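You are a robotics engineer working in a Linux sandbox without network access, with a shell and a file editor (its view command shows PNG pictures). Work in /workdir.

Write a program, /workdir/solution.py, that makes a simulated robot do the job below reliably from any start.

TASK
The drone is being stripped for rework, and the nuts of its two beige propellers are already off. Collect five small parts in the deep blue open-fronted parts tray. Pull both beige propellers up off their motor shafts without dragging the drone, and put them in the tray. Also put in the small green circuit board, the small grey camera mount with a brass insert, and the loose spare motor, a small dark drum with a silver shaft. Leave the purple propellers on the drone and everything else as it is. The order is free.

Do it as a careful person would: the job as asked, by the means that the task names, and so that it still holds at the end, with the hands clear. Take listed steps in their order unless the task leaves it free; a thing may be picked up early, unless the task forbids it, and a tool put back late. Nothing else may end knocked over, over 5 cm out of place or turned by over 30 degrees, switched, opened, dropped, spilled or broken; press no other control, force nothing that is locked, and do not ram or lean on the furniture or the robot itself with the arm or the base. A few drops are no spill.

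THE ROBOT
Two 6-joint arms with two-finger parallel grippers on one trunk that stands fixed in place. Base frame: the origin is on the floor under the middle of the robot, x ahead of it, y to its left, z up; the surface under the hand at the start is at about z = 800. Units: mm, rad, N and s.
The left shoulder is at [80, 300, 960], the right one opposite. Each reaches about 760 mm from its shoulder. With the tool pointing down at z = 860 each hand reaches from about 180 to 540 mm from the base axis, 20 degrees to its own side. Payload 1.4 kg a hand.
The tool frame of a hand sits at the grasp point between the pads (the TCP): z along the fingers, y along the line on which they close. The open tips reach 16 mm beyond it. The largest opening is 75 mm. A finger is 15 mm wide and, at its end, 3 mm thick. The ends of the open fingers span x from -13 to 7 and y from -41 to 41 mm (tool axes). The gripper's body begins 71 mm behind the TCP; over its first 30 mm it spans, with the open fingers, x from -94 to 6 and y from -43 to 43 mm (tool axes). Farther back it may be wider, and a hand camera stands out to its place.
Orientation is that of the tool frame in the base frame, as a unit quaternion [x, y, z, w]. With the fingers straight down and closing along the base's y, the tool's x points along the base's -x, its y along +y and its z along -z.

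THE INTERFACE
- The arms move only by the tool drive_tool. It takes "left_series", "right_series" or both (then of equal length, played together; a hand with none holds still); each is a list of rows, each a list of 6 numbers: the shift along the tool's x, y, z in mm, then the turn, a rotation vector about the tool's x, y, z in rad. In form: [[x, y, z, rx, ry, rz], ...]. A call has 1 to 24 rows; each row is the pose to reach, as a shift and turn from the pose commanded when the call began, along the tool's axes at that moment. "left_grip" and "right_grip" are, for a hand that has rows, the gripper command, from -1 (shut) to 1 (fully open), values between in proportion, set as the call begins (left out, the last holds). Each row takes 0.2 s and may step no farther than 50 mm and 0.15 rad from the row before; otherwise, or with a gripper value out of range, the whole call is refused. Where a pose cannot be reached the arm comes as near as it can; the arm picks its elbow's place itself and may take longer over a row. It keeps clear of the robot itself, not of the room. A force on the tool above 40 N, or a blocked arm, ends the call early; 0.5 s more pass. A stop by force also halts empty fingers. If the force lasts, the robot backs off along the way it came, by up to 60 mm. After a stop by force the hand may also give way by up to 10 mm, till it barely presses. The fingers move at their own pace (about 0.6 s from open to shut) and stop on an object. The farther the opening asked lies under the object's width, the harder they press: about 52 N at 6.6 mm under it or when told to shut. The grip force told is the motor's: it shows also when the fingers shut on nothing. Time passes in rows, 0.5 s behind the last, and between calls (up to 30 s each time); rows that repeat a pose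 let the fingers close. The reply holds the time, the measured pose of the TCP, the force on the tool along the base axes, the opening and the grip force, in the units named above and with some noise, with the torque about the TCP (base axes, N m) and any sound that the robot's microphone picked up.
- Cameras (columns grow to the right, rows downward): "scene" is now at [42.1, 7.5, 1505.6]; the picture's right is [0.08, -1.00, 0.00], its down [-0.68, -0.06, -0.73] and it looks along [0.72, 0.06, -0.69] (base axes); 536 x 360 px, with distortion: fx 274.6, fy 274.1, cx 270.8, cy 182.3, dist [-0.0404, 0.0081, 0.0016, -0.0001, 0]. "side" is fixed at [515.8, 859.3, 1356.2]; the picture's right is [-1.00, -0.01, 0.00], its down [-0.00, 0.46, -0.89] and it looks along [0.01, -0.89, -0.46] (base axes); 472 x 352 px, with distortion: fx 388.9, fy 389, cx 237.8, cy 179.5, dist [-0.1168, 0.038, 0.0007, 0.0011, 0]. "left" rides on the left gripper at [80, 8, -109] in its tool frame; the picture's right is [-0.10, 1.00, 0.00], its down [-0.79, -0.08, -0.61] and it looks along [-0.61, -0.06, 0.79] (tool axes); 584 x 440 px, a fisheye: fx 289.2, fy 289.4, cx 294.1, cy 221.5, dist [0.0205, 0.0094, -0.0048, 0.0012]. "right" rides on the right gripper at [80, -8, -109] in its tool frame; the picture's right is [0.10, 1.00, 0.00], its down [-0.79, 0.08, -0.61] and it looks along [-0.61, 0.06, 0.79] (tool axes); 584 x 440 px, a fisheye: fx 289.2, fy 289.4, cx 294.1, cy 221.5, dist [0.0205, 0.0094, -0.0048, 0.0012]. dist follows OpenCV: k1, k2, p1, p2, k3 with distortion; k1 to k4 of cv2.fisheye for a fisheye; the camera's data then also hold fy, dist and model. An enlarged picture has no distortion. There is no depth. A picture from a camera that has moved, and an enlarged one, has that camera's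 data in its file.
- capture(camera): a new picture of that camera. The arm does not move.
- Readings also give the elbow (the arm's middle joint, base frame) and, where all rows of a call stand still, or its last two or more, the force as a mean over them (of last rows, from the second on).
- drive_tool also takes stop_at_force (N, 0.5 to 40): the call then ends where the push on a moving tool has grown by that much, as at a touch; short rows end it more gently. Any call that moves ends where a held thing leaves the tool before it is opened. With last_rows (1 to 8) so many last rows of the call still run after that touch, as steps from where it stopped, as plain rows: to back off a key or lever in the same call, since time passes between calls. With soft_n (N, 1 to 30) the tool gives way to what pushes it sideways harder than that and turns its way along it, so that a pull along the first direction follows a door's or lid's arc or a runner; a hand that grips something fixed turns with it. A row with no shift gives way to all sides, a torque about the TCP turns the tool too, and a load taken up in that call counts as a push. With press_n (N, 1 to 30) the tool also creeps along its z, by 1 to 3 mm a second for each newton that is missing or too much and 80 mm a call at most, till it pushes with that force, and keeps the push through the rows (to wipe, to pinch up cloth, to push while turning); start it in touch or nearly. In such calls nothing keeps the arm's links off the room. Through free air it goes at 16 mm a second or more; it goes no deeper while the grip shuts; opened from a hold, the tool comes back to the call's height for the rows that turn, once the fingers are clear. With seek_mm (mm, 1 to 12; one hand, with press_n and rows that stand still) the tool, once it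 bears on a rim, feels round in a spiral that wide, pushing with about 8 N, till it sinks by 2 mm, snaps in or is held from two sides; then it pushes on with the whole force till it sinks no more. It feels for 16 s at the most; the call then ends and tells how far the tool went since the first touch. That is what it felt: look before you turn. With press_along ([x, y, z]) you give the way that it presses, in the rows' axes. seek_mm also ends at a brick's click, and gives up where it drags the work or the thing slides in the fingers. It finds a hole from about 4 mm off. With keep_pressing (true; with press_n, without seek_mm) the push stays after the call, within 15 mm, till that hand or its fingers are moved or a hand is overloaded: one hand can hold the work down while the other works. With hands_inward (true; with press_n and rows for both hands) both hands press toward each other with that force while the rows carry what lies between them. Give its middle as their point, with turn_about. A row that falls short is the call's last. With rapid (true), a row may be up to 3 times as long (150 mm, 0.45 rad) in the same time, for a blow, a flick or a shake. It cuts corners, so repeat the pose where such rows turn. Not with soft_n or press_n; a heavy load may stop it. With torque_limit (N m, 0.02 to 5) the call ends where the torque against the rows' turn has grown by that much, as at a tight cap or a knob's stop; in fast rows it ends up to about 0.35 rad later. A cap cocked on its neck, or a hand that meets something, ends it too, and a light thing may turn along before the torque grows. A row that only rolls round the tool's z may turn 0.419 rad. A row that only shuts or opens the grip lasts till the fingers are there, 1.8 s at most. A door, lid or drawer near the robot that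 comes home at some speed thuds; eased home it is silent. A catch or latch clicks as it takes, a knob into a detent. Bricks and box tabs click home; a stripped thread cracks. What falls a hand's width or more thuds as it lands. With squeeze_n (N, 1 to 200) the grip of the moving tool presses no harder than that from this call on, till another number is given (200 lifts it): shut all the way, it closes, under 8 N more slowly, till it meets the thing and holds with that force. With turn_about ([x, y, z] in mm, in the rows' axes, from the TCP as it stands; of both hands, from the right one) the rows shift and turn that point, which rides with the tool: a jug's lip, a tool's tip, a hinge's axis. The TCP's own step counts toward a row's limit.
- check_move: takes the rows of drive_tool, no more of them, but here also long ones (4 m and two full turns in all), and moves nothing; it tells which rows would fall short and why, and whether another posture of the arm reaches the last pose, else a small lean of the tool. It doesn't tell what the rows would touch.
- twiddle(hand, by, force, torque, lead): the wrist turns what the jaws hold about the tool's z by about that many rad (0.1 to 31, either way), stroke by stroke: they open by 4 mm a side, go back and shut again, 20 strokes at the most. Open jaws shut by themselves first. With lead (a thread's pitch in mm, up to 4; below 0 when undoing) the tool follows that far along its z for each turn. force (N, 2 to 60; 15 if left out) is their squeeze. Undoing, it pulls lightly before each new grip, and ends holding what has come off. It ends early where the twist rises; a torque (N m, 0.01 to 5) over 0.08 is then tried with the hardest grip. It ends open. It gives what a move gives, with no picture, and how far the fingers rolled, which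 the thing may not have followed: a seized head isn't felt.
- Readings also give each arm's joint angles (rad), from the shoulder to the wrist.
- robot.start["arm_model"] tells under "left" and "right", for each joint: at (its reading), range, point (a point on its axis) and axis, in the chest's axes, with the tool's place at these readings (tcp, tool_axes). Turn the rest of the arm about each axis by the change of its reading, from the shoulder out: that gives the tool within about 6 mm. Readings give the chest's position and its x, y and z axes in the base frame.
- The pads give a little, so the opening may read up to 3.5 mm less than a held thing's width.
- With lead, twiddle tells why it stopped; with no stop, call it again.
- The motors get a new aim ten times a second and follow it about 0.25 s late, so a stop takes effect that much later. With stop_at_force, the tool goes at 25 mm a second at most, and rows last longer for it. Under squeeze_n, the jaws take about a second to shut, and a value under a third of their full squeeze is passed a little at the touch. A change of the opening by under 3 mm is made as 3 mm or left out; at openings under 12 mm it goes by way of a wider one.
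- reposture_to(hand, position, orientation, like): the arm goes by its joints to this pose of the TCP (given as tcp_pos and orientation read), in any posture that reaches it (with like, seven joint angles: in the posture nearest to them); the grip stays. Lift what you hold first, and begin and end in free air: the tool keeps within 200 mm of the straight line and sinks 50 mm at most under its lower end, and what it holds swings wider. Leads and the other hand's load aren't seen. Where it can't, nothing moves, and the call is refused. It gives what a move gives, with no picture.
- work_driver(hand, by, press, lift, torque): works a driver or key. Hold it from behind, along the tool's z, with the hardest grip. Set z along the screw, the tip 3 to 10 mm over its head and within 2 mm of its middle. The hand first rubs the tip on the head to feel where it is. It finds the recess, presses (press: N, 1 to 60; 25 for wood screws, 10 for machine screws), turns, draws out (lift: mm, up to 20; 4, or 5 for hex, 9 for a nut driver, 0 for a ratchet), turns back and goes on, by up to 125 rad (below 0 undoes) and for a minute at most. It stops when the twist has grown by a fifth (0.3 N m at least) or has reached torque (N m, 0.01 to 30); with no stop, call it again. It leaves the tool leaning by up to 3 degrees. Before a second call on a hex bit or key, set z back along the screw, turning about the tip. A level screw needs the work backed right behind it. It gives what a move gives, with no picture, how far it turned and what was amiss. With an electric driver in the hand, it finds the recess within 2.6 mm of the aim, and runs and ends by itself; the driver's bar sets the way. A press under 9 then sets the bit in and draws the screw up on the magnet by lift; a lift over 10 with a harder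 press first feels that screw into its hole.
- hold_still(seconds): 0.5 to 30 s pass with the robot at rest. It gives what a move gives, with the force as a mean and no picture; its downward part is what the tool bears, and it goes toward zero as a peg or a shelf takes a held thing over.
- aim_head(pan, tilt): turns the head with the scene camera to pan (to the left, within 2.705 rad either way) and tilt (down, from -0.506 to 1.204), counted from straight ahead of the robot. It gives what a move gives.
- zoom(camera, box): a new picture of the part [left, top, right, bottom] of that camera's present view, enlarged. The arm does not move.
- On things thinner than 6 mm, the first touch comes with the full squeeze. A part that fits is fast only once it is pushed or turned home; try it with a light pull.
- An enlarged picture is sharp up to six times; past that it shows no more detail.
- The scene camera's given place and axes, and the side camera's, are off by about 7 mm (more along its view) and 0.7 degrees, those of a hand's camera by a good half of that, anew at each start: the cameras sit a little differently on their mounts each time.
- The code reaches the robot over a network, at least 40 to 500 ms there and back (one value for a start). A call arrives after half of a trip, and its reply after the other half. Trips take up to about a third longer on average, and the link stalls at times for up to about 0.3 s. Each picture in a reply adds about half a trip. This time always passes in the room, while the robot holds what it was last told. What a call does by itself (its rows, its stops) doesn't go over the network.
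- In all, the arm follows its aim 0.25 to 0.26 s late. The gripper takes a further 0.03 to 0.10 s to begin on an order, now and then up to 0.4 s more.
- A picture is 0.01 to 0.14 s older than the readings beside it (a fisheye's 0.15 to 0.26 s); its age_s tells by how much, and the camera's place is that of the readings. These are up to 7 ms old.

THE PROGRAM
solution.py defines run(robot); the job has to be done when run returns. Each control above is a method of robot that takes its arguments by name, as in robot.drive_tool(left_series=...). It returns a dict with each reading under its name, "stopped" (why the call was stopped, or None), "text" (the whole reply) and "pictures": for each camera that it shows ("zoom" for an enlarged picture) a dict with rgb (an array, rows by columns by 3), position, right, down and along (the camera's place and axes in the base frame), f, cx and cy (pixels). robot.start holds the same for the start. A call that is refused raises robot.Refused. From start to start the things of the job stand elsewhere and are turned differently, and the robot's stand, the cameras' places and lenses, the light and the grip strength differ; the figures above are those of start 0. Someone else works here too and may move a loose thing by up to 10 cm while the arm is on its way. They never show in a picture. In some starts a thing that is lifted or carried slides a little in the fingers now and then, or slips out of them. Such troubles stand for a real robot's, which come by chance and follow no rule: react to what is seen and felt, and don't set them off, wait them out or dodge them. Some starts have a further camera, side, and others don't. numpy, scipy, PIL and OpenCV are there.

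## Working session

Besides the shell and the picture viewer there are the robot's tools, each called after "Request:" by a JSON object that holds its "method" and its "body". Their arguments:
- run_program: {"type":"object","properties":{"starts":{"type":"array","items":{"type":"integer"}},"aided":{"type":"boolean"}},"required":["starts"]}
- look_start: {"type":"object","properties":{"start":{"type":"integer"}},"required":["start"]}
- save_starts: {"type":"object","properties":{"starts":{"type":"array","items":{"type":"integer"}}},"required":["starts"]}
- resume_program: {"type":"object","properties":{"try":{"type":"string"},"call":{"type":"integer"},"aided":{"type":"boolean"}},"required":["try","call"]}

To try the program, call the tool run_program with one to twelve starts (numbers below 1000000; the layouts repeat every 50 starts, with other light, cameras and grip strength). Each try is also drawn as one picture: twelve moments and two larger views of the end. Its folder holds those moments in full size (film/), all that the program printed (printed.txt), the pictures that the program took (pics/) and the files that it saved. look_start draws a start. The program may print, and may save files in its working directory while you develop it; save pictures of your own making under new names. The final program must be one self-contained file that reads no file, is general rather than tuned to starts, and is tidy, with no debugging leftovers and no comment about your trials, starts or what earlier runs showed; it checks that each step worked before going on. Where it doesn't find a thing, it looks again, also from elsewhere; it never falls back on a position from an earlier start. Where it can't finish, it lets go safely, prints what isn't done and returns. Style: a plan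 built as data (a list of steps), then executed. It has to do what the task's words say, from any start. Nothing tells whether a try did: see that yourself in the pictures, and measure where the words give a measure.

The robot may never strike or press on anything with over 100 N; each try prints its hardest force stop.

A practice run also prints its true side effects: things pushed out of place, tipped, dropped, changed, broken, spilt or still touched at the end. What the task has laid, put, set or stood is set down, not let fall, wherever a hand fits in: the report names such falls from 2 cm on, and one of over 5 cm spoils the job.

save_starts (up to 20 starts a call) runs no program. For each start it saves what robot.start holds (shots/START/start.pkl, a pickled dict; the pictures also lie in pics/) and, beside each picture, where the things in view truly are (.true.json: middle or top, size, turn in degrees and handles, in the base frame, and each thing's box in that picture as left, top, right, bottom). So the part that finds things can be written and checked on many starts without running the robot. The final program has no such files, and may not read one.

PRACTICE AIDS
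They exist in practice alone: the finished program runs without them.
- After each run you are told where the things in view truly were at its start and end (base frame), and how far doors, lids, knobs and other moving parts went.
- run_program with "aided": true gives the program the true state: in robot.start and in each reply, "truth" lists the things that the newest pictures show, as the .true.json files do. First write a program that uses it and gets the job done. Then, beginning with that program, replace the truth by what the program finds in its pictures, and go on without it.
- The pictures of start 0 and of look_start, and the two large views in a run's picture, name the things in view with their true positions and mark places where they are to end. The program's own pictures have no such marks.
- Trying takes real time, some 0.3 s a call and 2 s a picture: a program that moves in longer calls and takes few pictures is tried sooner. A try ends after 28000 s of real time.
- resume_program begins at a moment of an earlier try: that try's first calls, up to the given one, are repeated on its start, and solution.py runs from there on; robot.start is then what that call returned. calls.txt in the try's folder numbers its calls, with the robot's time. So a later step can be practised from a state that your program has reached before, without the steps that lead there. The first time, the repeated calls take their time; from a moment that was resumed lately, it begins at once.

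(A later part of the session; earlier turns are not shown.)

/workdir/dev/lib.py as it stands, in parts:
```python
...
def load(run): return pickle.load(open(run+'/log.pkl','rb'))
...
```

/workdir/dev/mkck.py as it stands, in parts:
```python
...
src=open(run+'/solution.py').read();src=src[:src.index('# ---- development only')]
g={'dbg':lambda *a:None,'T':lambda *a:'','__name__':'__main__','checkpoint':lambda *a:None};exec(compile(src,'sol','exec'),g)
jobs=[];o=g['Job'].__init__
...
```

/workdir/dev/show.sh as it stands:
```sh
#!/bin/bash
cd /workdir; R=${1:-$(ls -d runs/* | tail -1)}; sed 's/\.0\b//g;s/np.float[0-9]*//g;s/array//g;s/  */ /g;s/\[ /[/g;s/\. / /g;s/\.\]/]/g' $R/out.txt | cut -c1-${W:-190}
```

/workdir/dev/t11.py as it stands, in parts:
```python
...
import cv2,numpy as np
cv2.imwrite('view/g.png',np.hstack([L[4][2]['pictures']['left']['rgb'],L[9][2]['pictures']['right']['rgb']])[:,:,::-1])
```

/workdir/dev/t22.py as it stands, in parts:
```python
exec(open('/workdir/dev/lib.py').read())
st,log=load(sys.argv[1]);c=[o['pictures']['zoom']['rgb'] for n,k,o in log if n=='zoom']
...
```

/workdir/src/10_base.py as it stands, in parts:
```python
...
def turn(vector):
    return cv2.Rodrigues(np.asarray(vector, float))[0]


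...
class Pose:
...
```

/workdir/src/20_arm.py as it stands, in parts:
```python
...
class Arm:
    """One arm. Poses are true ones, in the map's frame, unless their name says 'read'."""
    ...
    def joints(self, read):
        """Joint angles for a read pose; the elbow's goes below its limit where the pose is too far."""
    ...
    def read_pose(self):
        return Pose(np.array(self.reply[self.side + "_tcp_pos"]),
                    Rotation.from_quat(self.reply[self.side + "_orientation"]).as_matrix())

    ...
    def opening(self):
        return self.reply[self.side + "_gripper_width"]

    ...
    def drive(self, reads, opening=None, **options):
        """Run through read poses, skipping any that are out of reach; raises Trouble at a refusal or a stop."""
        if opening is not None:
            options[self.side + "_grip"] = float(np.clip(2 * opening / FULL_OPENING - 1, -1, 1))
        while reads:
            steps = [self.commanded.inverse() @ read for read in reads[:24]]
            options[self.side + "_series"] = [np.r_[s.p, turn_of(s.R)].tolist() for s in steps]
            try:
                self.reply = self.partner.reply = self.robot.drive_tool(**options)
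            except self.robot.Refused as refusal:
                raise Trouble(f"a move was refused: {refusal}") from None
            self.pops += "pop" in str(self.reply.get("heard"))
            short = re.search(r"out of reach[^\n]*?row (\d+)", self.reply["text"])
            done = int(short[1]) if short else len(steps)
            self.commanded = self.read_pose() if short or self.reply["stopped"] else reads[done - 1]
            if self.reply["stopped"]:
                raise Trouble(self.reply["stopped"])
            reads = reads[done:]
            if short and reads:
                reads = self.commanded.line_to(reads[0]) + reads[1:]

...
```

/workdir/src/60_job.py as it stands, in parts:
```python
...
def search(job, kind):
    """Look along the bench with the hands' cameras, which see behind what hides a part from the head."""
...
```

```bash
cd /workdir && for s in 6 11; do echo "=== $s"; W=170 dev/show.sh runs/024_start$s | grep -v "^\[[0-9]*\] fix" | grep -v "\] lift\|blue beside 0\|\] up \|\] out \|\] seen .*(\(\[-\?[01][ ,.]\)" | head -150; done
```

```text
=== 6
[0] STEP find the tray and the drone 0
[3] camera True [74.4 8.7 -104 ]
[6] camera False [77.4 -8.1 -106.4]
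[18] seat 2 [0 0 -15.6 0.1 0.4 0 ]
[18] survey [438.1 194.6 800 ] 163 0.98 ('motor', ([454.5, 48 , 800 ]), 0, 1.99) ('motor', ([452.5, -74 , 800 ]), 0, 1.03) ('mount', ([474.4, -75.6, 800 ]), 166, 1.89) ('
[18] STEP put the spare motor in the tray 10.8
[18] grip motor left lean 14 28 58 20
[21] seen motor None
[21] TROUBLE the motor is not where it was
[33] survey [438.2 194.5 800 ] 163 0.98 ('motor', ([454.5, 48 , 800 ]), 0, 2.09) ('motor', ([452.5, -74 , 800 ]), 0, 1.02) ('mount', ([474.2, -75.6, 800 ]), 165, 1.9) ('b
[33] STEP put the spare motor in the tray 48.9
[33] grip motor left lean 0 28 58 21
[36] seen motor None
[36] TROUBLE the motor is not where it was
[47] survey [438.2 194.5 800 ] 163 0.98 ('motor', ([454.5, 48 , 800 ]), 0, 2.08) ('motor', ([452., -74., 800]), 0, 0.98) ('mount', ([474.2, -75.6, 800 ]), 165, 1.9) ('boa
[47] STEP put the spare motor in the tray 78.1
[47] grip motor left lean 0 28 58 21
[50] seen motor None
[50] TROUBLE the motor is not where it was
[61] survey [438.2 194.4 800 ] 163 0.98 ('motor', ([454.5, 48 , 800 ]), 0, 2.08) ('motor', ([452., -74., 800]), 0, 0.98) ('mount', ([474.2, -75.6, 800 ]), 165, 1.9) ('boa
[61] STEP put the spare motor in the tray 106.9
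[61] grip motor left lean 0 28 58 21
[64] seen motor None
[64] TROUBLE the motor is not where it was
[75] survey [438.2 194.5 800 ] 163 0.98 ('motor', ([454.5, 48 , 800 ]), 0, 2.08) ('motor', ([452., -74., 800]), 0, 0.98) ('mount', ([474.2, -75.6, 800 ]), 165, 1.9) ('boa
[75] STEP put the spare motor in the tray 135.8
[75] grip motor left lean 0 28 58 21
[78] seen motor None
[78] TROUBLE the motor is not where it was
[89] survey [438.2 194.4 800 ] 163 0.98 ('motor', ([454.5, 48 , 800 ]), 0, 2.08) ('motor', ([452., -74., 800]), 0, 0.98) ('mount', ([474.2, -75.6, 800 ]), 165, 1.9) ('boa
[89] STEP put the camera mount in the tray 164.3
[89] grip mount left lean 28 32 62 11
[98] down [-0.8 -0.2 1.3] T[474, -62, 807, 166, 0]
[99] shut 31.2 [-2.2 -0.3 2.2] T[474, -64, 807, 165, 1]
[104] tray (([-1.3, 1.5, 0 ]), (0.7), (0.887)) [8 0 23.1]
[113] placed [-0.2 -0.1 -2.1 0.1 0.1 -0 ] 30.8 T[428, 211, 813, 164, 5]
[119] STEP put the circuit board in the tray 220.9
[119] grip board left lean 14 36 54 15
[129] down [-1.2 -1.5 0.5] T[455, 6, 801, -89, 0]
[130] shut 34.8 [-1.4 -0.7 0.8] T[455, 5, 802, -89, 0]
[135] tray (([-0.4, 0.7, 0 ]), (-0.1), (0.815)) [56 0 21.9]
[144] placed [0.7 0.4 -2.1 0.1 0.2 -0.1] 34.8 T[385, 224, 806, -106, 2]
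[150] STEP pull the right beige propeller off 263.9
[160] survey [438.8 195.4 800 ] 163 0.98 ('motor', ([454.5, 48 , 800 ]), 0, 2.08) ('propeller', ([702.3, 5.7, 838.5]), 4, 0.7) ('propeller', ([697.1, -175.3, 838.5]), 33,
[160] blade left [-23.8 26.6 6.4] pitch 15 x [0.3 -0.9 0.1] gap 15
[166] nofix left
[169] at [1 -1.1 0.6 0.1 -0.3 0.1] T[716, 18, 842, -90, 0] T[768, -72, 853, 117, 0]
[170] shut 1.6 [1.1 -1.5 -1.1 0.1 0.2 -0.3] T[716, 18, 843, -90, 2] T[768, -72, 855, 116, 2]
[171] holding [-7.1, 2.4, 6.3] T[768, -74, 858, 115, 3]
[171] blade right [-2.2 -43.8 6.8] pitch 22 x [0.2 -1 -0 ] gap 24
[176] nofix right
[179] at [-1 0.3 1.6 0.1 -0 -0.2] T[694, -175, 843, -91, 4] T[768, -74, 859, 115, 4]
[180] TEXT heard: pop
[180] shut 1.2 [-0 -0.5 3.2 0 -0.5 -0.3] T[696, -175, 844, -91, 4] T[768, -74, 859, 115, 4]
[198] released T[715, 16, 842, -76, 0] T[768, -77, 853, 117, 0]
[198] STEP put the first propeller in the tray 334.7
[199] set down at [368.8 -130.5 821.6] pitch 35 tilt 13
[205] laid [0.4 -0.7 -0.5 -0.3 0 0 ] 1.2 T[389, -92, 816, -134, 9]
[207] back T[386, -95, 804, -134, 0]
[218] survey [438.3 196.4 800 ] 163 0.98 ('motor', ([454.5, 48 , 800 ]), 0, 2.06) ('propeller', ([396.5, -99.9, 800 ]), 109, 0.91) ('propeller', ([700.9, -0.2, 838.5]), 1
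[218] grip propeller left lean 21 13 53 29
[230] down [-0.6 -0 1.2] T[432, -165, 804, -135, 0]
[231] shut 0 [-0.8 0.5 1.3] T[432, -165, 804, -135, 0]
[232] TROUBLE the fingers missed the propeller
[243] survey [438.8 196.3 800 ] 163 0.98 ('motor', ([454.5, 48 , 800 ]), 0, 2.06) ('propeller', ([441.9, -169.9, 800 ]), 108, 0.85) ('propeller', ([700.9, -0.2, 838.5]), 
[243] STEP put the first propeller in the tray 402.6
[243] grip propeller left lean 42 13 53 20
[246] seen propeller (([2.5, 0.4, 0 ]), -1, 1.03)
[252] down [0.3 -0.6 0.5] T[432, -165, 804, -135, 0]
[253] shut 6.8 [-3.4 0.1 1.5] T[432, -166, 808, -132, 8]
[254] TROUBLE the fingers missed the propeller
[266] survey [438.4 196.5 800 ] 163 0.98 ('motor', ([454.5, 48 , 800 ]), 0, 2.06) ('propeller', ([441.7, -170.9, 800 ]), 111, 0.85) ('propeller', ([700.9, -0.2, 838.5]), 
[266] STEP put the first propeller in the tray 445.2
[266] grip propeller left lean 42 13 53 18
[276] down [0.4 -0.1 0.9] T[432, -167, 804, -132, 0]
[277] shut 7.2 [-2.3 -1.5 2.4] T[433, -169, 806, -129, 7]
[278] TROUBLE the fingers missed the propeller
[290] survey [438.3 196.5 800 ] 163 0.98 ('motor', ([454.5, 48 , 800 ]), 0, 2.06) ('propeller', ([442.1, -172.8, 800 ]), 115, 0.85) ('propeller', ([700.9, -0.2, 838.5]), 
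[290] STEP put the first propeller in the tray 488.4
[290] grip propeller left lean 42 13 53 16
[293] seen propeller (([2.2, 1.2, 0 ]), -3, 0.66)
[299] down [-1.3 0.3 0.2] T[433, -169, 804, -129, 0]
[300] shut 7.2 [-3.2 -1 1.9] T[433, -171, 806, -126, 7]
[301] TROUBLE the fingers missed the propeller
[313] survey [438.3 196.4 800 ] 163 0.98 ('motor', ([454.5, 48 , 800 ]), 0, 2.06) ('propeller', ([441.4, -174.9, 800 ]), 118, 0.82) ('propeller', ([700.9, -0.2, 838.5]), 
[313] STEP put the first propeller in the tray 530.5
[313] grip propeller right lean 0 13 53 36
[315] seen propeller (([-3.4, 0.8, 0 ]), 0, 0.73)
[318] seen propeller (([2.2, -0.2, 0 ]), 0, 0.81)
[321] down [0.7 -0.1 -5.9] T[433, -172, 804, -126, 0]
[322] shut 9.6 [0.6 -1.4 -5.7] T[433, -171, 808, -123, 21]
[323] TROUBLE the fingers missed the propeller
[334] survey [438.5 196.5 800 ] 163 0.98 ('motor', ([454.5, 48 , 800 ]), 0, 2.07) ('propeller', ([449.4, -172.4, 800 ]), 10, 0.86) ('propeller', ([700.9, -0.2, 838.5]), 1
[334] STEP pull the left beige propeller off 571.5
[343] survey [438.7 196.5 800 ] 163 0.98 ('motor', ([454.5, 48 , 800 ]), 0, 2.07) ('propeller', ([449.4, -172.4, 800 ]), 10, 0.85) ('propeller', ([700.9, -0.2, 838.5]), 1
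[353] TROUBLE something holds the right hand back
[364] survey [438.4 196.5 800 ] 163 0.98 ('motor', ([454.5, 48 , 800 ]), 0, 2.07) ('propeller', ([449.4, -172.4, 800 ]), 10, 0.85) ('propeller', ([700.8, -0.2, 838.5]), 1
[364] STEP pull the left beige propeller off 612.2
[373] survey [438.9 196.3 800 ] 163 0.98 ('motor', ([454.5, 48 , 800 ]), 0, 2.06) ('propeller', ([449.4, -172.4, 800 ]), 10, 0.86) ('propeller', ([700.8, -0.2, 838.5]), 1
[386] holding [1.7, -0.2, 3.8] T[768, -77, 853, 117, 0]
[389] released T[768, -77, 853, 117, 0]
[389] TROUBLE the left hand has no way to its propeller
[400] survey [438.3 196.5 800 ] 163 0.98 ('motor', ([454.5, 48 , 800 ]), 0, 2.06) ('propeller', ([449.3, -172.4, 800 ]), 10, 0.86) ('propeller', ([700.8, -0 , 838.5]), 18
[400] STEP pull the left beige propeller off 659.8
[409] survey [438.1 196.4 800 ] 163 0.98 ('motor', ([454.5, 48 , 800 ]), 0, 2.07) ('propeller', ([449.4, -172.4, 800 ]), 10, 0.86) ('propeller', ([700.8, -0 , 838.5]), 18
[422] holding [0.3, 0, 4.5] T[768, -77, 853, 117, 0]
[425] released T[768, -77, 853, 117, 0]
[425] TROUBLE the left hand has no way to its propeller
[436] survey [438.8 196.3 800 ] 163 0.98 ('motor', ([454.5, 48 , 800 ]), 0, 2.07) ('propeller', ([449.4, -172.4, 800 ]), 10, 0.85) ('propeller', ([700.8, 0.3, 838.5]), 18
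[436] STEP pull the left beige propeller off 706.4
[445] survey [438.2 196.5 800 ] 163 0.98 ('motor', ([454.5, 48 , 800 ]), 0, 2.06) ('propeller', ([449.4, -172.4, 800 ]), 10, 0.85) ('propeller', ([700.8, 0.3, 838.5]), 18
[458] holding [-1.2, -1.2, 3.8] T[768, -77, 853, 117, 0]
[461] released T[768, -76, 853, 117, 0]
[461] TROUBLE the left hand has no way to its propeller
[472] survey [438.7 196.5 800 ] 163 0.98 ('motor', ([454.5, 48 , 800 ]), 0, 2.06) ('propeller', ([449.4, -172.4, 800 ]), 10, 0.85) ('propeller', ([700.8, 0.7, 838.5]), 18
[472] STEP pull the left beige propeller off 752.8
[481] survey [438.9 196.5 800 ] 163 0.98 ('motor', ([454.5, 48 , 800 ]), 0, 2.06) ('propeller', ([449.3, -172.4, 800 ]), 10, 0.85) ('propeller', ([700.8, 0.6, 838.5]), 18
[494] holding [-1, -0.5, 3.5] T[768, -76, 853, 117, 0]
[494] blade left [-30.5 21.8 6.3] pitch 13 x [0.2 -1 0.2] gap 2
[500] nofix left
[507] at [-0.3 -0.7 2 -0.2 -0.3 0.1] T[715, 16, 842, -76, 0] T[768, -76, 853, 117, 0]
[508] shut 1.6 [0.2 -1 0 -0.4 0.2 0.1] T[715, 16, 842, -77, 0] T[768, -76, 853, 117, 0]
[515] TEXT heard: pop
[525] released T[768, -76, 853, 117, 0]
[525] STEP put the second propeller in the tray 831.2
[526] set down at [484.5 455.7 832.9] pitch 31 tilt 18
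[532] laid [2.9 2.4 3.2 0.6 -0.9 0 ] 1.2 T[495, 432, 823, -136, 12]
[534] back T[501, 431, 804, -142, 0]
[545] survey [445.6 210.6 800 ] 165 0.98 ('motor', ([454.5, 48 , 800 ]), 0, 2.01) ('propeller', ([495.4, 428.6, 800 ]), 72, 0.89) ('propeller', ([449.4, -172.4, 800 ]), 1
[545] grip propeller left lean 0 13 53 36
[556] down [-0.9 1.3 0.3] T[501, 431, 804, -142, 0]
[557] shut 9.6 [-0.4 -1 0.1] T[498, 432, 804, -142, 4]
[558] TROUBLE the fingers missed the propeller
[569] survey [445.4 210.9 800 ] 165 0.98 ('motor', ([454.5, 48 , 800 ]), 0, 2.01) ('propeller', ([492.9, 430.3, 800 ]), 72, 0.93) ('propeller', ([449.4, -172.4, 800 ]), 1
[569] STEP put the second propeller in the tray 894.6
[569] grip propeller left lean 0 13 53 36
[577] down [-0.3 -1.2 0.4] T[498, 433, 804, -142, 0]
[578] shut 9.6 [-0.5 -1.9 0.4] T[495, 433, 804, -142, 4]
[579] TROUBLE the fingers missed the propeller
[590] survey [445.5 210.6 800 ] 165 0.98 ('motor', ([454.5, 48 , 800 ]), 0, 2) ('propeller', ([490.1, 431.3, 800 ]), 72, 0.94) ('propeller', ([449.4, -172.4, 800 ]), 10, 
[590] STEP put the second propeller in the tray 931.2
[590] grip propeller left lean 0 13 53 36
[598] down [-1.7 1.9 0.5] T[495, 433, 804, -142, 0]
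[599] shut 10 [-1.2 1.9 0.2] T[495, 435, 804, -142, 0]
[600] TROUBLE the fingers missed the propeller
[611] survey [445.6 210.5 800 ] 165 0.98 ('motor', ([454.5, 48 , 800 ]), 0, 2.01) ('propeller', ([490.1, 432.4, 800 ]), 72, 0.94) ('propeller', ([449.3, -172.4, 800 ]), 1
[611] STEP put the second propeller in the tray 968
[611] grip propeller left lean 0 13 53 36
[622] down [-2 3.5 -0.2] T[495, 435, 804, -142, 0]
[626] down [-1.4 3.9 -2 ] T[495, 435, 804, -142, 0]
=== 11
[0] STEP find the tray and the drone 0
[3] camera True [86.6 4.6 -117.5]
[6] camera True [83.4 -7.6 -111.1]
[18] seat 2 [0 0 -3 -0.1 0.3 0 ]
[18] survey [479.1 266.9 800 ] 19 0.96 ('motor', ([586.5, 100.5, 800 ]), 0, 2) ('motor', ([497., 112., 800]), 0, 1.12) ('mount', ([516.7, 108.1, 800 ]), 114, 1.91) ('boar
[18] STEP put the spare motor in the tray 11.5
[18] grip motor left lean 28 28 58 23
[26] down [0.3 -0.4 0.5] T[594, 107, 802, -39, 0]
[27] shut 26.6 [-2.3 -0.2 1.8] T[594, 107, 802, -39, 0]
[32] tray (([-0.3, -0.2, 0 ]), (-0.1), (0.852)) [-64 0 27.7]
[41] placed [-0.6 -0.2 -0.3 0.1 0.1 -0 ] 26.6 T[419, 253, 812, -8, 29]
[47] STEP put the camera mount in the tray 80.4
[47] grip mount left lean 14 44 74 11
[55] down [-0.6 -1.8 0.7] T[520, 114, 807, 114, 0]
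[56] shut 42.8 [-1.6 -1.9 0.7] T[521, 112, 807, 115, 0]
[61] tray (([-4.4, 0.1, 0 ]), (1.3), (0.878)) [-16 0 27.2]
[70] placed [-0.1 -0.5 -0.4 0.1 -0.2 -0 ] 42.8 T[461, 266, 817, 110, 26]
[76] STEP put the circuit board in the tray 126.4
[76] grip board left lean 0 36 66 31
[84] down [-0.5 -0.7 1.3] T[404, 21, 801, -75, 0]
[85] shut 34.9 [-0.6 -1.1 1.3] T[404, 20, 802, -75, 1]
[90] tray (([0.3, -0.9, 0 ]), (1.1), (0.9)) [24 0 20]
[99] placed [-0.1 -0.5 -1.2 -0 0.3 0.2] 34.9 T[505, 280, 806, -70, 1]
[105] STEP pull the right beige propeller off 171.7
[115] survey [478.9 264.2 800 ] 18 0.96 ('propeller', ([748.3, 15.5, 838.5]), 4, 0.67) ('propeller', ([745.1, -165.4, 838.5]), 34, 0.81)
[115] blade left [-28.5 36 6.3] pitch 17 x [0 1 -0.2] gap 24
[124] at [0.5 0.1 -0.1 -0 -0.2 0.4] T[766, 18, 842, -90, 0] T[818, -72, 853, 117, 0]
[125] shut 0.7 [0 -0.3 -1.5 -0.3 0.3 0.3] T[766, 18, 842, -91, 0] T[818, -72, 853, 117, 0]
[126] holding [-9.6, 2.7, 5.2] T[819, -72, 853, 117, 0]
[126] blade right [-1.9 -43.2 6.9] pitch 22 x [0.1 -1 -0 ] gap 31
[136] at [0.2 1.5 -0 -0 -0 0.1] T[746, -175, 842, -95, 0] T[819, -72, 853, 116, 0]
[137] shut 1.1 [0.5 1.6 -1.1 1.5 0.2 -0.3] T[746, -175, 842, -95, 0] T[819, -72, 853, 117, 0]
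[144] TEXT heard: pop
[154] TROUBLE something holds the left hand back
[155] TEXT heard: pop
[167] survey [479.8 264.2 800 ] 19 0.96 ('propeller', ([749.6, 13.5, 838.5]), 14, 0.72)
[167] STEP put the first propeller in the tray 262.3
[167] set down at [445.2 -20.6 819.6] pitch 35 tilt 13
[173] laid [-1.9 -1.7 -1.6 -0.7 0.2 -0 ] 1.1 T[454, 10, 816, -112, 12]
[175] back T[453, 9, 804, -112, 0]
[186] survey [480.1 264.3 800 ] 18 0.96 ('propeller', ([456.4, 14.5, 800 ]), 12, 0.89) ('propeller', ([749.5, 13.5, 838.5]), 14, 0.72)
[186] grip propeller left lean 14 13 53 32
[197] down [-0.8 -1.1 1.8] T[453, 9, 804, -112, 0]
[198] shut 11.2 [-1.1 -0.7 2.1] T[453, 7, 804, -113, 0]
[203] tray (([-3.4, -2.6, 0 ]), (0.7), (0.883)) [40 0 24.3]
[212] placed [0.3 0 -2.6 0 0.2 0.1] 11.2 T[509, 266, 811, -105, 3]
[218] STEP pull the left beige propeller off 364.6
[228] survey [480 263.7 800 ] 18 0.96 ('propeller', ([749.5, 13.5, 838.5]), 14, 0.72)
[241] holding [-2.9, -2.1, 10.8] T[820, -74, 853, 117, 0]
[241] blade left [-34.1 31.3 6.1] pitch 15 x [-0 1 -0.3] gap 21
[251] at [-0.4 -0.8 -0 -0.2 -0.2 0.1] T[768, 19, 843, -79, 0] T[822, -73, 853, 117, 0]
[252] TEXT heard: snap
[252] shut 0.7 [0.8 -0.5 -0.3 -0.2 -0 0.2] T[769, 19, 842, -79, 0] T[822, -73, 853, 117, 0]
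[257] TEXT heard: pop
[270] released T[823, -71, 853, 118, 0]
[270] STEP put the second propeller in the tray 443.1
[271] set down at [465.3 528.9 826.8] pitch 28 tilt 13
[277] laid [0.4 -1 0.1 0.2 -0.1 -0.5] 0.7 T[520, 507, 815, -78, 12]
[279] back T[518, 509, 804, -84, 0]
[290] survey [479.8 264.4 800 ] 19 0.96 ('propeller', ([497.6, 502.2, 800 ]), 11, 0.97)
[290] grip propeller left lean 0 13 53 33
[299] down [-0.4 -0.8 1.1] T[518, 509, 804, -84, 0]
[300] shut 13 [0.2 -0.7 1.3] T[520, 508, 804, -84, 0]
[305] tray (([0.3, -2.3, 0 ]), (0.7), (0.852)) [16 0 29.3]
[314] placed [0 -0.2 -0.4 0.1 -0.1 0.1] 13 T[493, 260, 818, 165, 1]
[330] survey [480.1 264.5 800 ] 18 0.96
```

```bash
cd /workdir && for s in 12 16; do echo "=== $s"; W=170 dev/show.sh runs/024_start$s | grep -v "^\[[0-9]*\] fix" | grep -v "\] lift\|blue beside 0\|\] up \|\] out \|\] seen .*(\(\[-\?[01][ ,.]\)" | head -$([ $s = 12 ] && echo 62 || echo 100); done
```

```text
=== 12
[0] STEP find the tray and the drone 0
[3] camera True [79.1 6.9 -101.1]
[6] camera True [75.1 -4.6 -108.6]
[18] seat 2 [0 0 -3.3 -0.8 -0.3 0 ]
[18] survey [370.6 199.6 800 ] 274 0.96 ('motor', ([351.5, -60.5, 800 ]), 0, 1.42) ('motor', ([368.5, -121 , 800 ]), 0, 1.05) ('mount', ([384.8, -131.1, 800 ]), 119, 1.92
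[18] STEP put the spare motor in the tray 11.9
[18] grip motor left lean 0 28 46 30
[24] seen motor (([23.5, -75 , 0 ]), 0, 1.08)
[25] TROUBLE the left hand has no way to the motor
[36] survey [370.9 199.6 800 ] 274 0.96 ('motor', ([424.5, -75 , 800 ]), 0, 2.04) ('motor', ([368.5, -121 , 800 ]), 0, 1.05) ('mount', ([384.7, -131 , 800 ]), 119, 1.9) (
[36] STEP put the spare motor in the tray 57.7
[36] grip motor left lean 7 28 58 25
[45] down [0.4 -1.9 -0.2] T[424, -71, 802, 122, 0]
[46] shut 26.9 [0.8 -2.3 -0.2] T[425, -72, 802, 121, 0]
[52] tray (([-0.7, 1.5, 0 ]), (0.2), (0.915)) [-72 0 22.1]
[61] placed [-0.4 0.7 -1.8 0 0 0.1] 26.9 T[366, 272, 807, -24, 6]
[67] STEP put the camera mount in the tray 129.8
[67] grip mount left lean 21 32 62 3
[76] down [-2.5 -0 1.4] T[380, -126, 807, -62, 0]
[77] shut 30.8 [-2 0.1 1.3] T[378, -126, 807, -62, 0]
[83] tray (([-2.4, -1.2, 0 ]), (1.2), (0.893)) [0 0 25]
[92] placed [-0.3 0.5 -2.1 0 0.1 -0.1] 30.8 T[369, 203, 815, 95, 10]
[98] STEP put the circuit board in the tray 183.8
[98] grip board left lean 7 36 66 29
[107] down [-0.7 -1 1.8] T[427, 9, 801, -179, 0]
[108] shut 35 [-1.2 -1.1 1.9] T[426, 7, 802, 180, 0]
[113] tray (([-3.3, 0.3, 0 ]), (0.1), (0.884)) [48 0 22.8]
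[122] placed [0.2 -0.2 -2.1 -0 0.1 0.1] 35 T[371, 155, 807, -86, 6]
[128] STEP pull the right beige propeller off 235.4
[138] survey [370.6 199.6 800 ] 274 0.96 ('propeller', ([605.2, -33.3, 838.5]), 5, 0.7) ('propeller', ([602.8, -214 , 838.5]), 34, 0.77)
[138] blade left [-28.6 34 6.7] pitch 21 x [-0.4 0.9 -0.1] gap 21
[147] at [-0.5 -1.3 1.2 0.1 0 -0.2] T[616, -32, 842, -90, 0] T[668, -122, 853, 117, 0]
[148] shut 0.6 [0 -1.8 1.3 -0.1 -0.1 -0.2] T[616, -32, 842, -90, 0] T[669, -122, 853, 117, 0]
[149] holding [-8.3, 6, 4.9] T[669, -122, 853, 117, 0]
[149] blade right [-1.7 -43.8 6.8] pitch 22 x [0.2 -1 -0 ] gap 30
[162] at [1.3 -1.5 3.2 0 -0.4 -0.3] T[598, -225, 842, -83, 0] T[669, -122, 853, 116, 0]
[163] TEXT heard: pop
[163] shut 0.6 [1.4 -1 3 -0.2 -0.6 -0.3] T[599, -225, 843, -84, 3] T[669, -122, 853, 116, 0]
[179] released T[617, -32, 842, -90, 0] T[669, -123, 853, 116, 0]
[179] STEP put the first propeller in the tray 323.4
[180] set down at [390.8 -102.3 821.6] pitch 35 tilt 13
[186] laid [0.1 0.1 0.2 -0 -0 0.2] 0.6 T[375, -65, 817, -69, 14]
[188] back T[376, -66, 804, -66, 0]
[199] survey [370.7 199.7 800 ] 274 0.96 ('propeller', ([376., -58., 800]), 58, 0.85) ('propeller', ([606.3, -33.7, 838.5]), 5, 0.7)
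[199] grip propeller left lean 0 13 53 35
[211] down [0.5 -3 1.2] T[376, -66, 804, -66, 0]
[212] shut 11.2 [0.9 -3 1 ] T[379, -70, 804, -63, 0]
[218] tray (([-1.6, 1.3, 0 ]), (0.3), (0.892)) [32 0 30.8]
[227] placed [0 -0.1 -1.1 -0.1 -0.3 -0.1] 11.2 T[358, 188, 819, 153, 0]
[233] STEP pull the left beige propeller off 426.6
[243] survey [370.7 199.7 800 ] 274 0.96 ('propeller', ([606.3, -33.7, 838.5]), 5, 0.71)
[252] holding [-8.2, -1.5, 11] T[669, -123, 853, 116, 0]
[252] blade left [-28.7 34.7 6.6] pitch 20 x [-0.2 1 -0.1] gap 4
[264] at [1.8 -0.2 2.9 -0.5 -0.3 0.3] T[618, -32, 842, -89, 0] T[671, -122, 853, 117, 0]
[265] shut 0.6 [1.5 -0.3 0.7 -0.3 -0.2 0.1] T[618, -32, 842, -90, 0] T[671, -121, 853, 117, 0]
[270] TEXT heard: pop
[280] released T[671, -120, 853, 117, 0]
[280] STEP put the second propeller in the tray 504.7
[281] TEXT right hand out of reach, approached as far as the arm can: row 1 (row 1: the arm would meet the other arm; short by 20 mm and 0.052 rad)
[282] TEXT right hand out of reach, approached as far as the arm can: row 1 (row 1: the arm would meet the other arm; short by 29 mm and 0.087 rad)
[283] TEXT right hand out of reach, approached as far as the arm can: row 1 (row 1: the arm would meet the other arm; short by 30 mm and 0.087 rad)
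[284] TEXT right hand out of reach, approached as far as the arm can: row 1 (row 1: the arm would meet the other arm; short by 28 mm and 0.087 rad)
=== 16
[0] STEP find the tray and the drone 0
[3] camera True [78.1 10.8 -110.1]
[6] camera True [78.7 -3.6 -109.2]
[18] seat 2 [0 0 2.3 0.2 -0 0 ]
[18] survey [411.3 155.1 800 ] 123 0.98 ('motor', ([463.5, -111 , 800 ]), 0, 2.16) ('motor', ([459.5, -184 , 800 ]), 0, 0.95) ('mount', ([480 , -183.7, 800 ]), 11, 1.89) 
[18] STEP put the spare motor in the tray 10.3
[18] grip motor left lean 28 28 58 21
[30] down [0.4 -0.2 1.3] T[454, -119, 802, 139, 0]
[31] shut 26.6 [-1.6 1.5 2.3] T[455, -119, 802, 139, 0]
[36] tray (([-3.8, 0.6, 0 ]), (0.8), (0.861)) [8 0 22.6]
[45] placed [3 -1.3 -1 -0.2 -0.9 -0.1] 26.6 T[403, 151, 806, 127, 4]
[51] STEP put the camera mount in the tray 73.7
[52] grip mount right lean 0 32 62 23
[61] down [-1.6 -0.1 0.7] T[467, -191, 807, 11, 0]
[62] shut 31.1 [-3 0.1 0.6] T[467, -191, 807, 10, 0]
[65] STEP put the camera mount in the tray 97
[65] set down at [440.1 -60.1 816 ] pitch 90 tilt 0
[71] laid [-0.7 0.1 0.9 -0 0.1 0.1] 31.1 T[425, -65, 808, -45, 1]
[73] back T[426, -65, 807, -45, 0]
[84] survey [410.8 154.9 800 ] 123 0.98 ('motor', ([418.5, -51 , 800 ]), 0, 1.07) ('mount', ([437.4, -57.8, 800 ]), 135, 1.87) ('board', ([363.4, -142.6, 800 ]), 149, 0.5
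[84] grip mount left lean 14 32 62 8
[92] down [2.2 -0 2.1] T[426, -65, 807, -45, 0]
[93] shut 31.1 [2.2 0.9 2.5] T[427, -64, 807, -45, 0]
[98] tray (([0.6, -2.3, 0 ]), (1), (0.827)) [72 0 22]
[107] placed [-0 0.3 -1.6 0.1 -0 -0.1] 31.1 T[365, 208, 812, -56, 3]
[113] STEP put the circuit board in the tray 166.4
[113] grip board left lean 21 36 66 24
[122] down [0 -0.4 -1.5] T[352, -150, 801, 58, 0]
[123] shut 35 [-1.8 -0.6 -0.9] T[352, -149, 802, 58, 0]
[128] tray (([-0.5, 2.8, 0 ]), (0.4), (0.888)) [40 0 35]
[137] placed [-1 0.3 -1.5 0 0 0.2] 35 T[377, 187, 819, 34, 22]
[143] STEP pull the right beige propeller off 206.3
[153] survey [410.8 154.9 800 ] 123 0.98 ('propeller', ([664.5, -71.5, 838.5]), 4, 0.71) ('propeller', ([661.2, -252.7, 838.5]), 33, 0.7)
[153] blade left [-28.6 34.8 6.6] pitch 20 x [-0.2 1 -0.1] gap 25
[164] at [-0.1 0.7 0.2 -0.3 -0.2 0.1] T[666, -82, 842, -90, 0] T[718, -172, 853, 117, 0]
[165] shut 0.6 [0.2 0.5 -0 0.1 -0.2 -0.2] T[666, -82, 842, -91, 0] T[719, -172, 853, 116, 0]
[166] holding [-9.8, 8.2, 4.8] T[719, -172, 853, 116, 0]
[166] blade right [-2 -43.2 6.9] pitch 22 x [0.1 -1 -0 ] gap 31
[178] at [0.9 0.7 -0.4 0.1 -0 0.1] T[645, -274, 842, -96, 0] T[719, -172, 853, 116, 0]
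[179] shut 0.8 [0.5 0.6 -2 1.4 0.2 -0.4] T[645, -274, 842, -96, 0] T[719, -172, 853, 116, 0]
[185] TEXT heard: pop
[196] released T[665, -82, 842, -86, 0] T[717, -173, 853, 116, 0]
[196] STEP put the first propeller in the tray 276.2
[198] set down at [347.2 -148 824.9] pitch 40 tilt 18
[204] laid [1.3 1.7 2.1 0.3 -0.2 0.1] 0.6 T[357, -131, 826, -143, 15]
[206] back T[357, -137, 804, -138, 0]
[217] survey [410.9 155.1 800 ] 123 0.98 ('propeller', ([380.1, -121.7, 800 ]), 105, 0.84) ('propeller', ([663.5, -72.3, 838.5]), 8, 0.73)
[217] grip propeller left lean 21 13 53 29
[229] down [-5.9 -3.7 -6.7] T[357, -137, 804, -138, 0]
[235] down [-2.4 -1.9 1.6] T[357, -137, 804, -138, 0]
[238] down [-4.1 -2.4 -2.3] T[357, -137, 804, -138, 0]
[239] TROUBLE the fingers do not come down round the propeller
[251] survey [410.8 154.9 800 ] 123 0.98 ('propeller', ([380.1, -121.7, 800 ]), 106, 0.84) ('propeller', ([663.5, -72.3, 838.5]), 8, 0.73)
[251] STEP put the first propeller in the tray 346.3
[251] grip propeller left lean 21 13 53 29
[261] down [-4.9 -1.6 -2.7] T[357, -137, 804, -138, 0]
[267] down [-1.1 -1.3 0.7] T[357, -137, 804, -138, 0]
[268] shut 11.2 [-2.3 0.3 1.2] T[357, -136, 804, -138, 0]
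[273] tray (([-2.3, 2.6, 0 ]), (0.1), (0.893)) [-24 0 40.8]
[282] placed [0.6 -0.4 -3.5 -0.2 0 0.1] 10.9 T[396, 138, 826, 180, 2]
[288] STEP pull the left beige propeller off 410.8
[298] survey [410.8 155 800 ] 123 0.98 ('propeller', ([663.5, -72.3, 838.5]), 8, 0.74)
[307] holding [-4.3, -0.7, 6.7] T[721, -172, 853, 118, 0]
[307] blade left [-30.8 33.5 6.4] pitch 19 x [-0.2 1 -0.2] gap 17
[320] at [1.2 -0 0.1 -0.2 -0.2 0 ] T[667, -82, 842, -85, 0] T[721, -171, 853, 118, 0]
[321] shut 0.6 [2.2 -0.6 0.8 -0.3 -0.4 -0.1] T[667, -82, 842, -85, 0] T[722, -171, 853, 118, 0]
[326] TEXT heard: pop
[338] released T[722, -171, 853, 118, 0]
[338] STEP put the second propeller in the tray 473.7
[340] set down at [416.7 478.2 825.5] pitch 32 tilt 13
[347] laid [-0.2 -0.1 -0.8 0.1 -0.1 -0.1] 0.6 T[446, 430, 813, -96, 13]
[349] back T[445, 431, 804, -103, 0]
[360] survey [410.8 154.9 800 ] 123 0.98 ('propeller', ([440.8, 443.6, 800 ]), 111, 0.95)
[360] grip propeller left lean 0 13 53 36
[368] down [0.2 0.7 0.4] T[445, 431, 804, -103, 0]
[369] shut 12.9 [0.1 2.5 0.1] T[443, 430, 804, -104, 0]
[375] tray (([2.1, -3.8, 0 ]), (0.1), (0.805)) [56 0 45.6]
[384] placed [0.6 0.4 -2.5 -0 -0 0.1] 12.3 T[359, 198, 827, 82, 12]
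[400] survey [411.2 154.8 800 ] 123 0.98
[400] STEP put the spare motor in the tray 564
[411] TROUBLE the motor is not to be seen
[422] survey [411 154.9 800 ] 123 0.98
[422] STEP put the spare motor in the tray 599.7
[433] TROUBLE the motor is not to be seen
[444] survey [411.3 154.8 800 ] 123 0.98
[444] STEP put the spare motor in the tray 634.2
[455] TROUBLE the motor is not to be seen
[466] survey [410.8 154.8 800 ] 123 0.98
[466] STEP put the spare motor in the tray 668.5
[477] TROUBLE the motor is not to be seen
[488] survey [410.9 154.8 800 ] 123 0.98
[488] STEP put the spare motor in the tray 703.6
[499] TROUBLE the motor is not to be seen
[510] survey [410.9 154.9 800 ] 123 0.98
[519] survey [410.9 154.8 800 ] 123 0.98
[519] STEP put the spare motor in the tray 738.2
[530] TROUBLE the motor is not to be seen
[541] survey [410.9 154.8 800 ] 123 0.98
[541] STEP put the spare motor in the tray 782.8
[552] TROUBLE the motor is not to be seen
```

```bash
cd /workdir && ls runs; cat dev/g_hub.py; for r in runs/02[0-3]*; do echo == $r; W=150 dev/show.sh $r | head -40; done
```

```text
003_start0
004_start0
005_start15
005_start20
005_start3
006_start0
007_start0
008_start0
009_start0
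010_start0
010_start12
011_start0
011_start12
012_start1
012_start13
012_start16
012_start19
012_start21
012_start25
012_start26
012_start7
013_start0
013_start2
014_start2
015_start2
016_start2
016_start26
017_start2
018_start2
019_start2
020_start2
021_start2
022_start2
023_start2
024_start1
024_start11
024_start12
024_start16
024_start3
024_start4
024_start5
024_start6
SQ=20
def BACK(G): return UP*18
def final(a,G,H):
    for k in range(14):
        z=a.pose().p[2];m=a.read_pose().twist_to(a.as_read(G));m[2]=-2.5
        a.drive([a.commanded.nudged(m*[.6,.6,1,.6,.6,.6])]);dbg('  down',a.pose().p-G.p,a.force(),a.commanded.p[2]-a.read_pose().p[2])
        if a.pose().p[2]<G.p[2]+.5: break
def grasp(a,prop,az,bl):
    for lean in rad(np.arange(20,80,2)):
        R=tool_axes(bl-np.pi,lean)
        G=Pose(prop.p+heading(bl)*1-UP*3-R@[7,0,16],R)
        if a.slack(a.as_read(G))>.1: break
    dbg('lean',np.degrees(lean))
    return G,22
== runs/020_start2
[0] TRY 50 4 hub in tool [49.9 -4 16 ] [0 0 -1]
[3] fix left [2.3 2.2 -1 0.3 -0.5 0.1] 217
[3] seen propeller (([-0.9, -0.2, 0 ]), 0, 0.87)
[6] down [49.3 -4.1 15.4] T[420, -26, 804, -67, 0]
[7] shut 0.8 13.2 324.1 [0.8 -0 0.3] T[417, -13, 846, -54, 73]
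[8] up 0.8 T[415, -12, 856, -52, 71]
[9] wait 0.3 T[411, -25, 861, -93, 69]
[14] fix left [0.7 0.3 -0.7 -0 -0.2 -0 ] 177
[14] seen propeller (([17.2, -11.9, 0 ]), 35, 0.95)
[14] TRY 50 4 hub in tool [49.7 4 16 ] [0 0 -1]
[17] fix left [-1.2 -0.9 -1.6 0.5 0.3 0.1] 210
[17] seen propeller (([-0.1, 0.1, 0 ]), 0, 0.88)
[22] down [48.9 0.6 14.7] T[444, -34, 804, -32, 0]
[23] shut 0.6 18.8 357.9 [0.8 1.6 1.4] T[441, -21, 825, 11, 74]
[24] up 0.6 T[438, -17, 830, 12, 75]
[25] wait 0.6 T[436, -20, 858, 11, 74]
[30] fix left [-0.8 -1.5 -0.7 -0.1 0.1 -0.3] 229
[30] seen propeller (([-12.8, 25.6, 0 ]), 25, 0.82)
[30] TRY 42 4 hub in tool [41.9 -3 16 ] [0 0 -1]
[32] fix left [-0.8 -0.6 0.5 0 0.1 -0.2] 230
[32] seen propeller (([0.1, -0.2, 0 ]), 0, 0.91)
[35] down [41.6 -4.7 14.4] T[434, -3, 804, -8, 0]
[36] shut 1.7 4.2 381.7 [-1.2 2.5 -1.7] T[430, -2, 828, 32, 71]
[37] up 1.7 T[428, 7, 829, 33, 72]
[38] TEXT left hand out of reach, approached as far as the arm can: row 6 (row 6: joint 4 at its end (1 is at the shoulder); short by 13 mm and 0 rad)
[38] wait 1.7 T[372, -45, 902, 32, 70]
[38] trouble something holds the left hand back
[39] Traceback (most recent call last):
 File "solution.py", line 1448, in run
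 try: _run(Logged(robot))
 ~~~~^^^^^^^^^^^^^^^
 File "solution.py", line 1425, in run
 arm.glide(column(arm, pose, [60]))
 ~~~~~~~~~^^^^^^^^^^^^^^^^^^^^^^^^^
 File "solution.py", line 469, in glide
 raise Trouble(f"something holds the {self.side} hand back")
<run_path>.Trouble: something holds the left hand back

== runs/021_start2
[0] TRY 6 0 15 hub in tool [7.4 0 16 ] [0 0 -1]
[3] fix left [2.9 2.3 -2.1 0.4 -0.5 -0.1] 163
[3] seen propeller (([-0.1, -0.2, 0 ]), 0, 0.92)
[7] down [7.1 0.7 14.8] T[420, -26, 804, -67, 0]
[9] shut 11.2 21.2 326.4 [0.9 -0.2 1.3] T[420, -26, 804, -67, 0]
[10] up 11.2 T[417, -24, 813, -67, 2]
[11] TEXT left hand out of reach, approached as far as the arm can: row 2 (row 2: joint 4 at its end (1 is at the shoulder); short by 5 mm and 0 rad)
[11] wait 11.2 T[451, -33, 869, -67, 1]
[12] trouble something holds the left hand back
[16] fix left [-0.3 0.3 1.5 0.1 0.2 0.3] 150
[16] seen propeller (([21.4, 1.8, 0 ]), 0, 0.92)
[16] TRY 7.5 0 15 hub in tool [8.9 -0 16 ] [0 0 -1]
[17] TEXT left hand out of reach, approached as far as the arm can: row 1 (row 1: joint 4 at its end (1 is at the shoulder); short by 10 mm and 0 rad)
[18] fix left [0.9 -2.9 1.3 -0.4 -0.6 -0.3] 165
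[18] seen propeller (([0.1, -0.3, 0 ]), 0, 0.88)
[20] Traceback (most recent call last):
 File "solution.py", line 1450, in run
 try: _run(Logged(robot))
 ~~~~^^^^^^^^^^^^^^^
 File "solution.py", line 1413, in run
 arm.settle(pose.shifted(12 * UP), 1.2, 4)
 ~~~~~~~~~~^^^^^^^^^^^^^^^^^^^^^^^^^^^^^^^
 File "solution.py", line 479, in settle
 self.glide([target], 6)
 ~~~~~~~~~~^^^^^^^^^^^^^^^
 File "solution.py", line 469, in glide
 raise Trouble(f"something holds the {self.side} hand back")
<run_path>.Trouble: something holds the left hand back

== runs/022_start2
[0] TRY 7.5 0 15 hub in tool [8.9 -0 16 ] [0 0 -1]
[3] fix left [2.6 2.2 -1.3 0.4 -0.5 0.1] 183
[3] seen propeller (([-0.3, -0 , 0 ]), 0, 0.93)
[9] down [9.7 1.8 16.2] T[420, -26, 804, -67, 0]
[10] shut 11.2 23.5 328.2 [0.4 -1.1 0 ] T[421, -27, 804, -67, 0]
[11] up 11.2 T[417, -24, 818, -67, 2]
[12] wait 11.2 T[421, -22, 839, -67, 1]
[18] fix left [0.4 0.8 -1.1 0.2 -0 -0.2] 169
[18] seen propeller (([-0.4, 2.5, 0 ]), 0, 0.93)
[18] TRY 5 3 15 hub in tool [6.4 -3 16 ] [0 0 -1]
[20] fix left [-0.4 -0.7 0.4 -0.1 0 -0 ] 188
[20] seen propeller (([-0 , 0.1, 0 ]), 0, 0.93)
[24] down [5 -2.9 15.3] T[419, -24, 804, -67, 0]
[25] shut 11.2 23.8 354.3 [1.3 1.4 1 ] T[416, -22, 804, -65, 0]
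[26] up 11.2 T[415, -21, 815, -65, 1]
[27] wait 11.2 T[418, -18, 832, -65, 0]
[33] fix left [0.1 0.6 0.9 -0.1 0.1 0.2] 160
[33] seen propeller (([-2.8, 1.1, 0 ]), 2, 0.96)
[33] TRY 5 -3 15 hub in tool [6.4 3 16 ] [0 0 -1]
[35] fix left [0.1 -0.2 -0.2 -0 -0.1 -0 ] 188
[35] seen propeller (([0.3, -0.3, 0 ]), 0, 0.97)
[39] down [6.2 4.2 15.8] T[418, -23, 804, -65, 0]
[40] shut 11.2 24.2 380.2 [1.2 -1.3 0.5] T[422, -25, 804, -63, 0]
[41] up 11.2 T[418, -22, 810, -64, 2]
[42] wait 11.2 T[419, -22, 828, -64, 1]
[48] fix left [-0 -0.6 -0.7 -0 -0 -0.2] 162
[48] seen propeller (([4.3, -0.9, 0 ]), 1, 0.98)
[48] TRY 3 2 15 hub in tool [4.4 -2 16 ] [0 0 -1]
[50] fix left [0 0.2 0 0 -0.1 -0 ] 184
[50] seen propeller (([-0.1, -0.4, 0 ]), 0, 0.98)
[53] down [3.7 0.9 15.2] T[422, -24, 804, -64, 0]
[54] shut 11.2 16.4 405.6 [0.9 -2.9 0.8] T[422, -26, 804, -63, 0]
[55] up 11.2 T[415, -21, 809, -63, 2]
[56] wait 11.2 T[414, -22, 830, -63, 1]
[62] fix left [-0.5 -0.4 -0.2 0.1 0.1 0.1] 171
[62] seen propeller (([-1.6, -1.8, 0 ]), 1, 0.92)
[62] TRY 3 -2 15 hub in tool [4.4 2 16 ] [0 0 -1]
[64] fix left [0.7 0.5 -0.1 -0.1 -0.1 0 ] 174
[64] seen propeller (([0 , -0.6, 0 ]), 0, 0.96)
[67] down [4.8 3.7 15 ] T[421, -26, 804, -63, 0]
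== runs/023_start2
[2] fix left [-0.2 0 -0.1 -0.1 0.1 -0 ] 151
[5] fix left [-0.1 0.5 0.8 0.2 -0 0.1] 94
[16] grip propeller left lean 0 13 53 35
[18] fix left [2.5 1.3 -1.9 0.4 -0.4 0.1] 179
[18] seen propeller (([-0.6, -0.1, 0 ]), 0, 0.91)
[21] fix left [0.9 1.1 -0.2 0.2 -0.2 0.1] 188
[21] seen propeller (([0.4, 0 , 0 ]), 0, 0.94)
[24] down [0.2 -0.9 -0.7 -0.1 0 -0.1] T[420, -26, 804, -67, 0]
[25] shut 11.2 [0.6 -1.5 -0.7 -0.4 0.1 -0.1] T[421, -27, 804, -67, 0]
[28] up 11.2 T[422, -26, 893, -64, 1]
[30] fix left [0.9 -2 1.4 -0.4 -0.2 -0.2] 351
[30] tray (([-3.9, 2.2, 0 ]), (1.1), (0.871)) [24 0 24.7]
[33] in [-1.4 0.7 1.7]
[34] in [2.4 0.7 6.6]
[35] in [0.7 -1.1 -0.4]
[36] in [-0.7 -0 0.3]
[37] in [-0.1 -0.3 -0.4]
[38] placed [0.8 -0.1 0.7 0.1 -0.3 -0 ] 10.9 T[413, 301, 810, -29, 1]
[44] out T[412, 301, 811, -29, 0]
[54] survey Thing(kind='tray', p=([404 , 299.1, 800 ]), yaw=(1.5856347564994508), score=(0.9748135134577751))
[55] refit left (([1 , -0.2, 3.5]), (5))
[57] fix right [-1.6 1.4 0.1 0.1 -0.2 0.1] 347
[60] fix right [-0.9 -0.1 0.6 0.1 -0.3 0.1] 216
[63] holding [0.7 0.7 -3.3 0.7 -0.3 0.1] T[718, -23, 853, 116, 0]
[63] blade left [-30.8 32.2 6.6] pitch 26 -1
[65] fix left [-2.1 -2 -1.1 -0.1 -0.1 -0.3] 267
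[68] fix left [-0.4 -1.5 0.4 0.2 -0 -0.1] 119
[71] at [-0.8 0.5 -1.8 -0.1 -0.1 0.1] T[667, 70, 842, -85, 0] T[719, -22, 853, 116, 0]
[72] TEXT heard: pop
[72] shut 0.6 [0.8 0.9 0.5 -0.1 -0.4 0.3] T[668, 70, 841, -83, 5] T[719, -22, 853, 116, 0]
[73] lift [0.1 0.2 0.5 0.1 0.2 0 ] [0.1 0.1 -0 ] 0.6 T[668, 70, 841, -83, 6] T[719, -22, 853, 116, 0]
[74] lift [-0.1 0.5 0.8 0.2 0.3 -0 ] [0.1 0.2 -0.1] 0.6 T[668, 70, 841, -84, 6] T[719, -22, 853, 116, 0]
[75] lift [-0.2 0.4 1 0.3 0.4 0 ] [0.2 0.2 -0.1] 0.6 T[668, 70, 841, -84, 6] T[719, -22, 853, 116, 0]
[76] lift [0.1 0.4 4.2 0.2 0.4 -0.2] [0.2 0.2 -0.1] 0.6 T[668, 70, 844, -84, 6] T[719, -22, 853, 116, 0]
[77] lift [-0.3 -0.4 6.1 0.1 0.4 -0.2] [0.3 0.2 -0.1] 0.6 T[668, 70, 846, -84, 6] T[719, -22, 853, 116, 0]
[78] lift [-0.3 0.3 7.3 0.2 0.5 -0.3] [0.4 0.3 -0.1] 0.6 T[668, 70, 847, -84, 6] T[719, -22, 853, 116, 0]
[79] lift [0.1 0.6 12.3 0.1 0.4 -0.2] [0.4 0.3 -0.1] 0.6 T[668, 70, 852, -84, 6] T[719, -22, 853, 116, 0]
[80] lift [-0.6 -0.4 14.7 0 0.5 -0.4] [0.5 0.3 -0.1] 0.6 T[668, 70, 854, -84, 6] T[719, -22, 853, 116, 0]
[81] lift [-0.6 0.1 15.6 0.3 0.7 -0.3] [0.5 0.3 -0.1] 0.6 T[667, 71, 855, -84, 6] T[719, -22, 853, 116, 0]
[82] lift [0.4 -0.4 20.8 0.3 0.6 -0.2] [0.6 0.3 -0.1] 0.6 T[668, 70, 861, -84, 6] T[719, -22, 853, 116, 0]
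```

```bash
cd /workdir && cat > dev/fric.py <<'EOF'
exec(open('/workdir/dev/lib.py').read())
def samples(run,side):
    start,log=load(run)
    class R: pass
    r=R();r.start=start
    a=Arm(r,side);cmd=a.commanded;out=[]
    qprev=a.joints(a.read_pose())
    for n,(name,kw,o) in enumerate(log[:900]):
        if name!='drive_tool' or side+'_series' not in kw: continue
        rows=kw[side+'_series'];a.reply=o
        short=re.search(r"out of reach[^\n]*?row (\d+)",o['text'])
        def P(row): return cmd@Pose(np.array(row[:3]),turn(row[3:]))
        qc0=a.joints(cmd)
        qs=[qc0]+[a.joints(P(r_)) for r_ in rows]
        new=P(rows[-1])
        q=a.joints(a.read_pose())
        if short or o['stopped']: cmd=a.read_pose()
        else:
            out.append(dict(n=n+1,q=q,qprev=qprev,qc=qs[-1],qs=np.array(qs),z=a.read_pose().p[2],lead=new.p-a.read_pose().p,f=o[side+'_force'],w=a.opening()));cmd=new
        qprev=q
    return out
if __name__=='__main__':
    import matplotlib;matplotlib.use('Agg');import matplotlib.pyplot as plt
    fig,ax=plt.subplots(3,6,figsize=(20,10))
    for i,run in enumerate(['runs/024_start1','runs/024_start5','runs/024_start16']):
        S=[s for s in samples(run,'left') if s['z']>835]
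        for j in range(6):
            d=np.array([s['q'][j]-s['qprev'][j] for s in S]);l=np.array([s['qc'][j]-s['q'][j] for s in S])
            ax[i,j].scatter(np.arcsinh(d/0.005),l,s=6,c=[s['q'][1] for s in S]);ax[i,j].set_title(f'{run[5:]} j{j}');ax[i,j].grid()
    plt.tight_layout();plt.savefig('view/g.png',dpi=80)
EOF
python3 dev/fric.py
```

```text
Traceback (most recent call last):
  File "/workdir/dev/fric.py", line 23, in <module>
    import matplotlib;matplotlib.use('Agg');import matplotlib.pyplot as plt
    ^^^^^^^^^^^^^^^^^
ModuleNotFoundError: No module named 'matplotlib'
```

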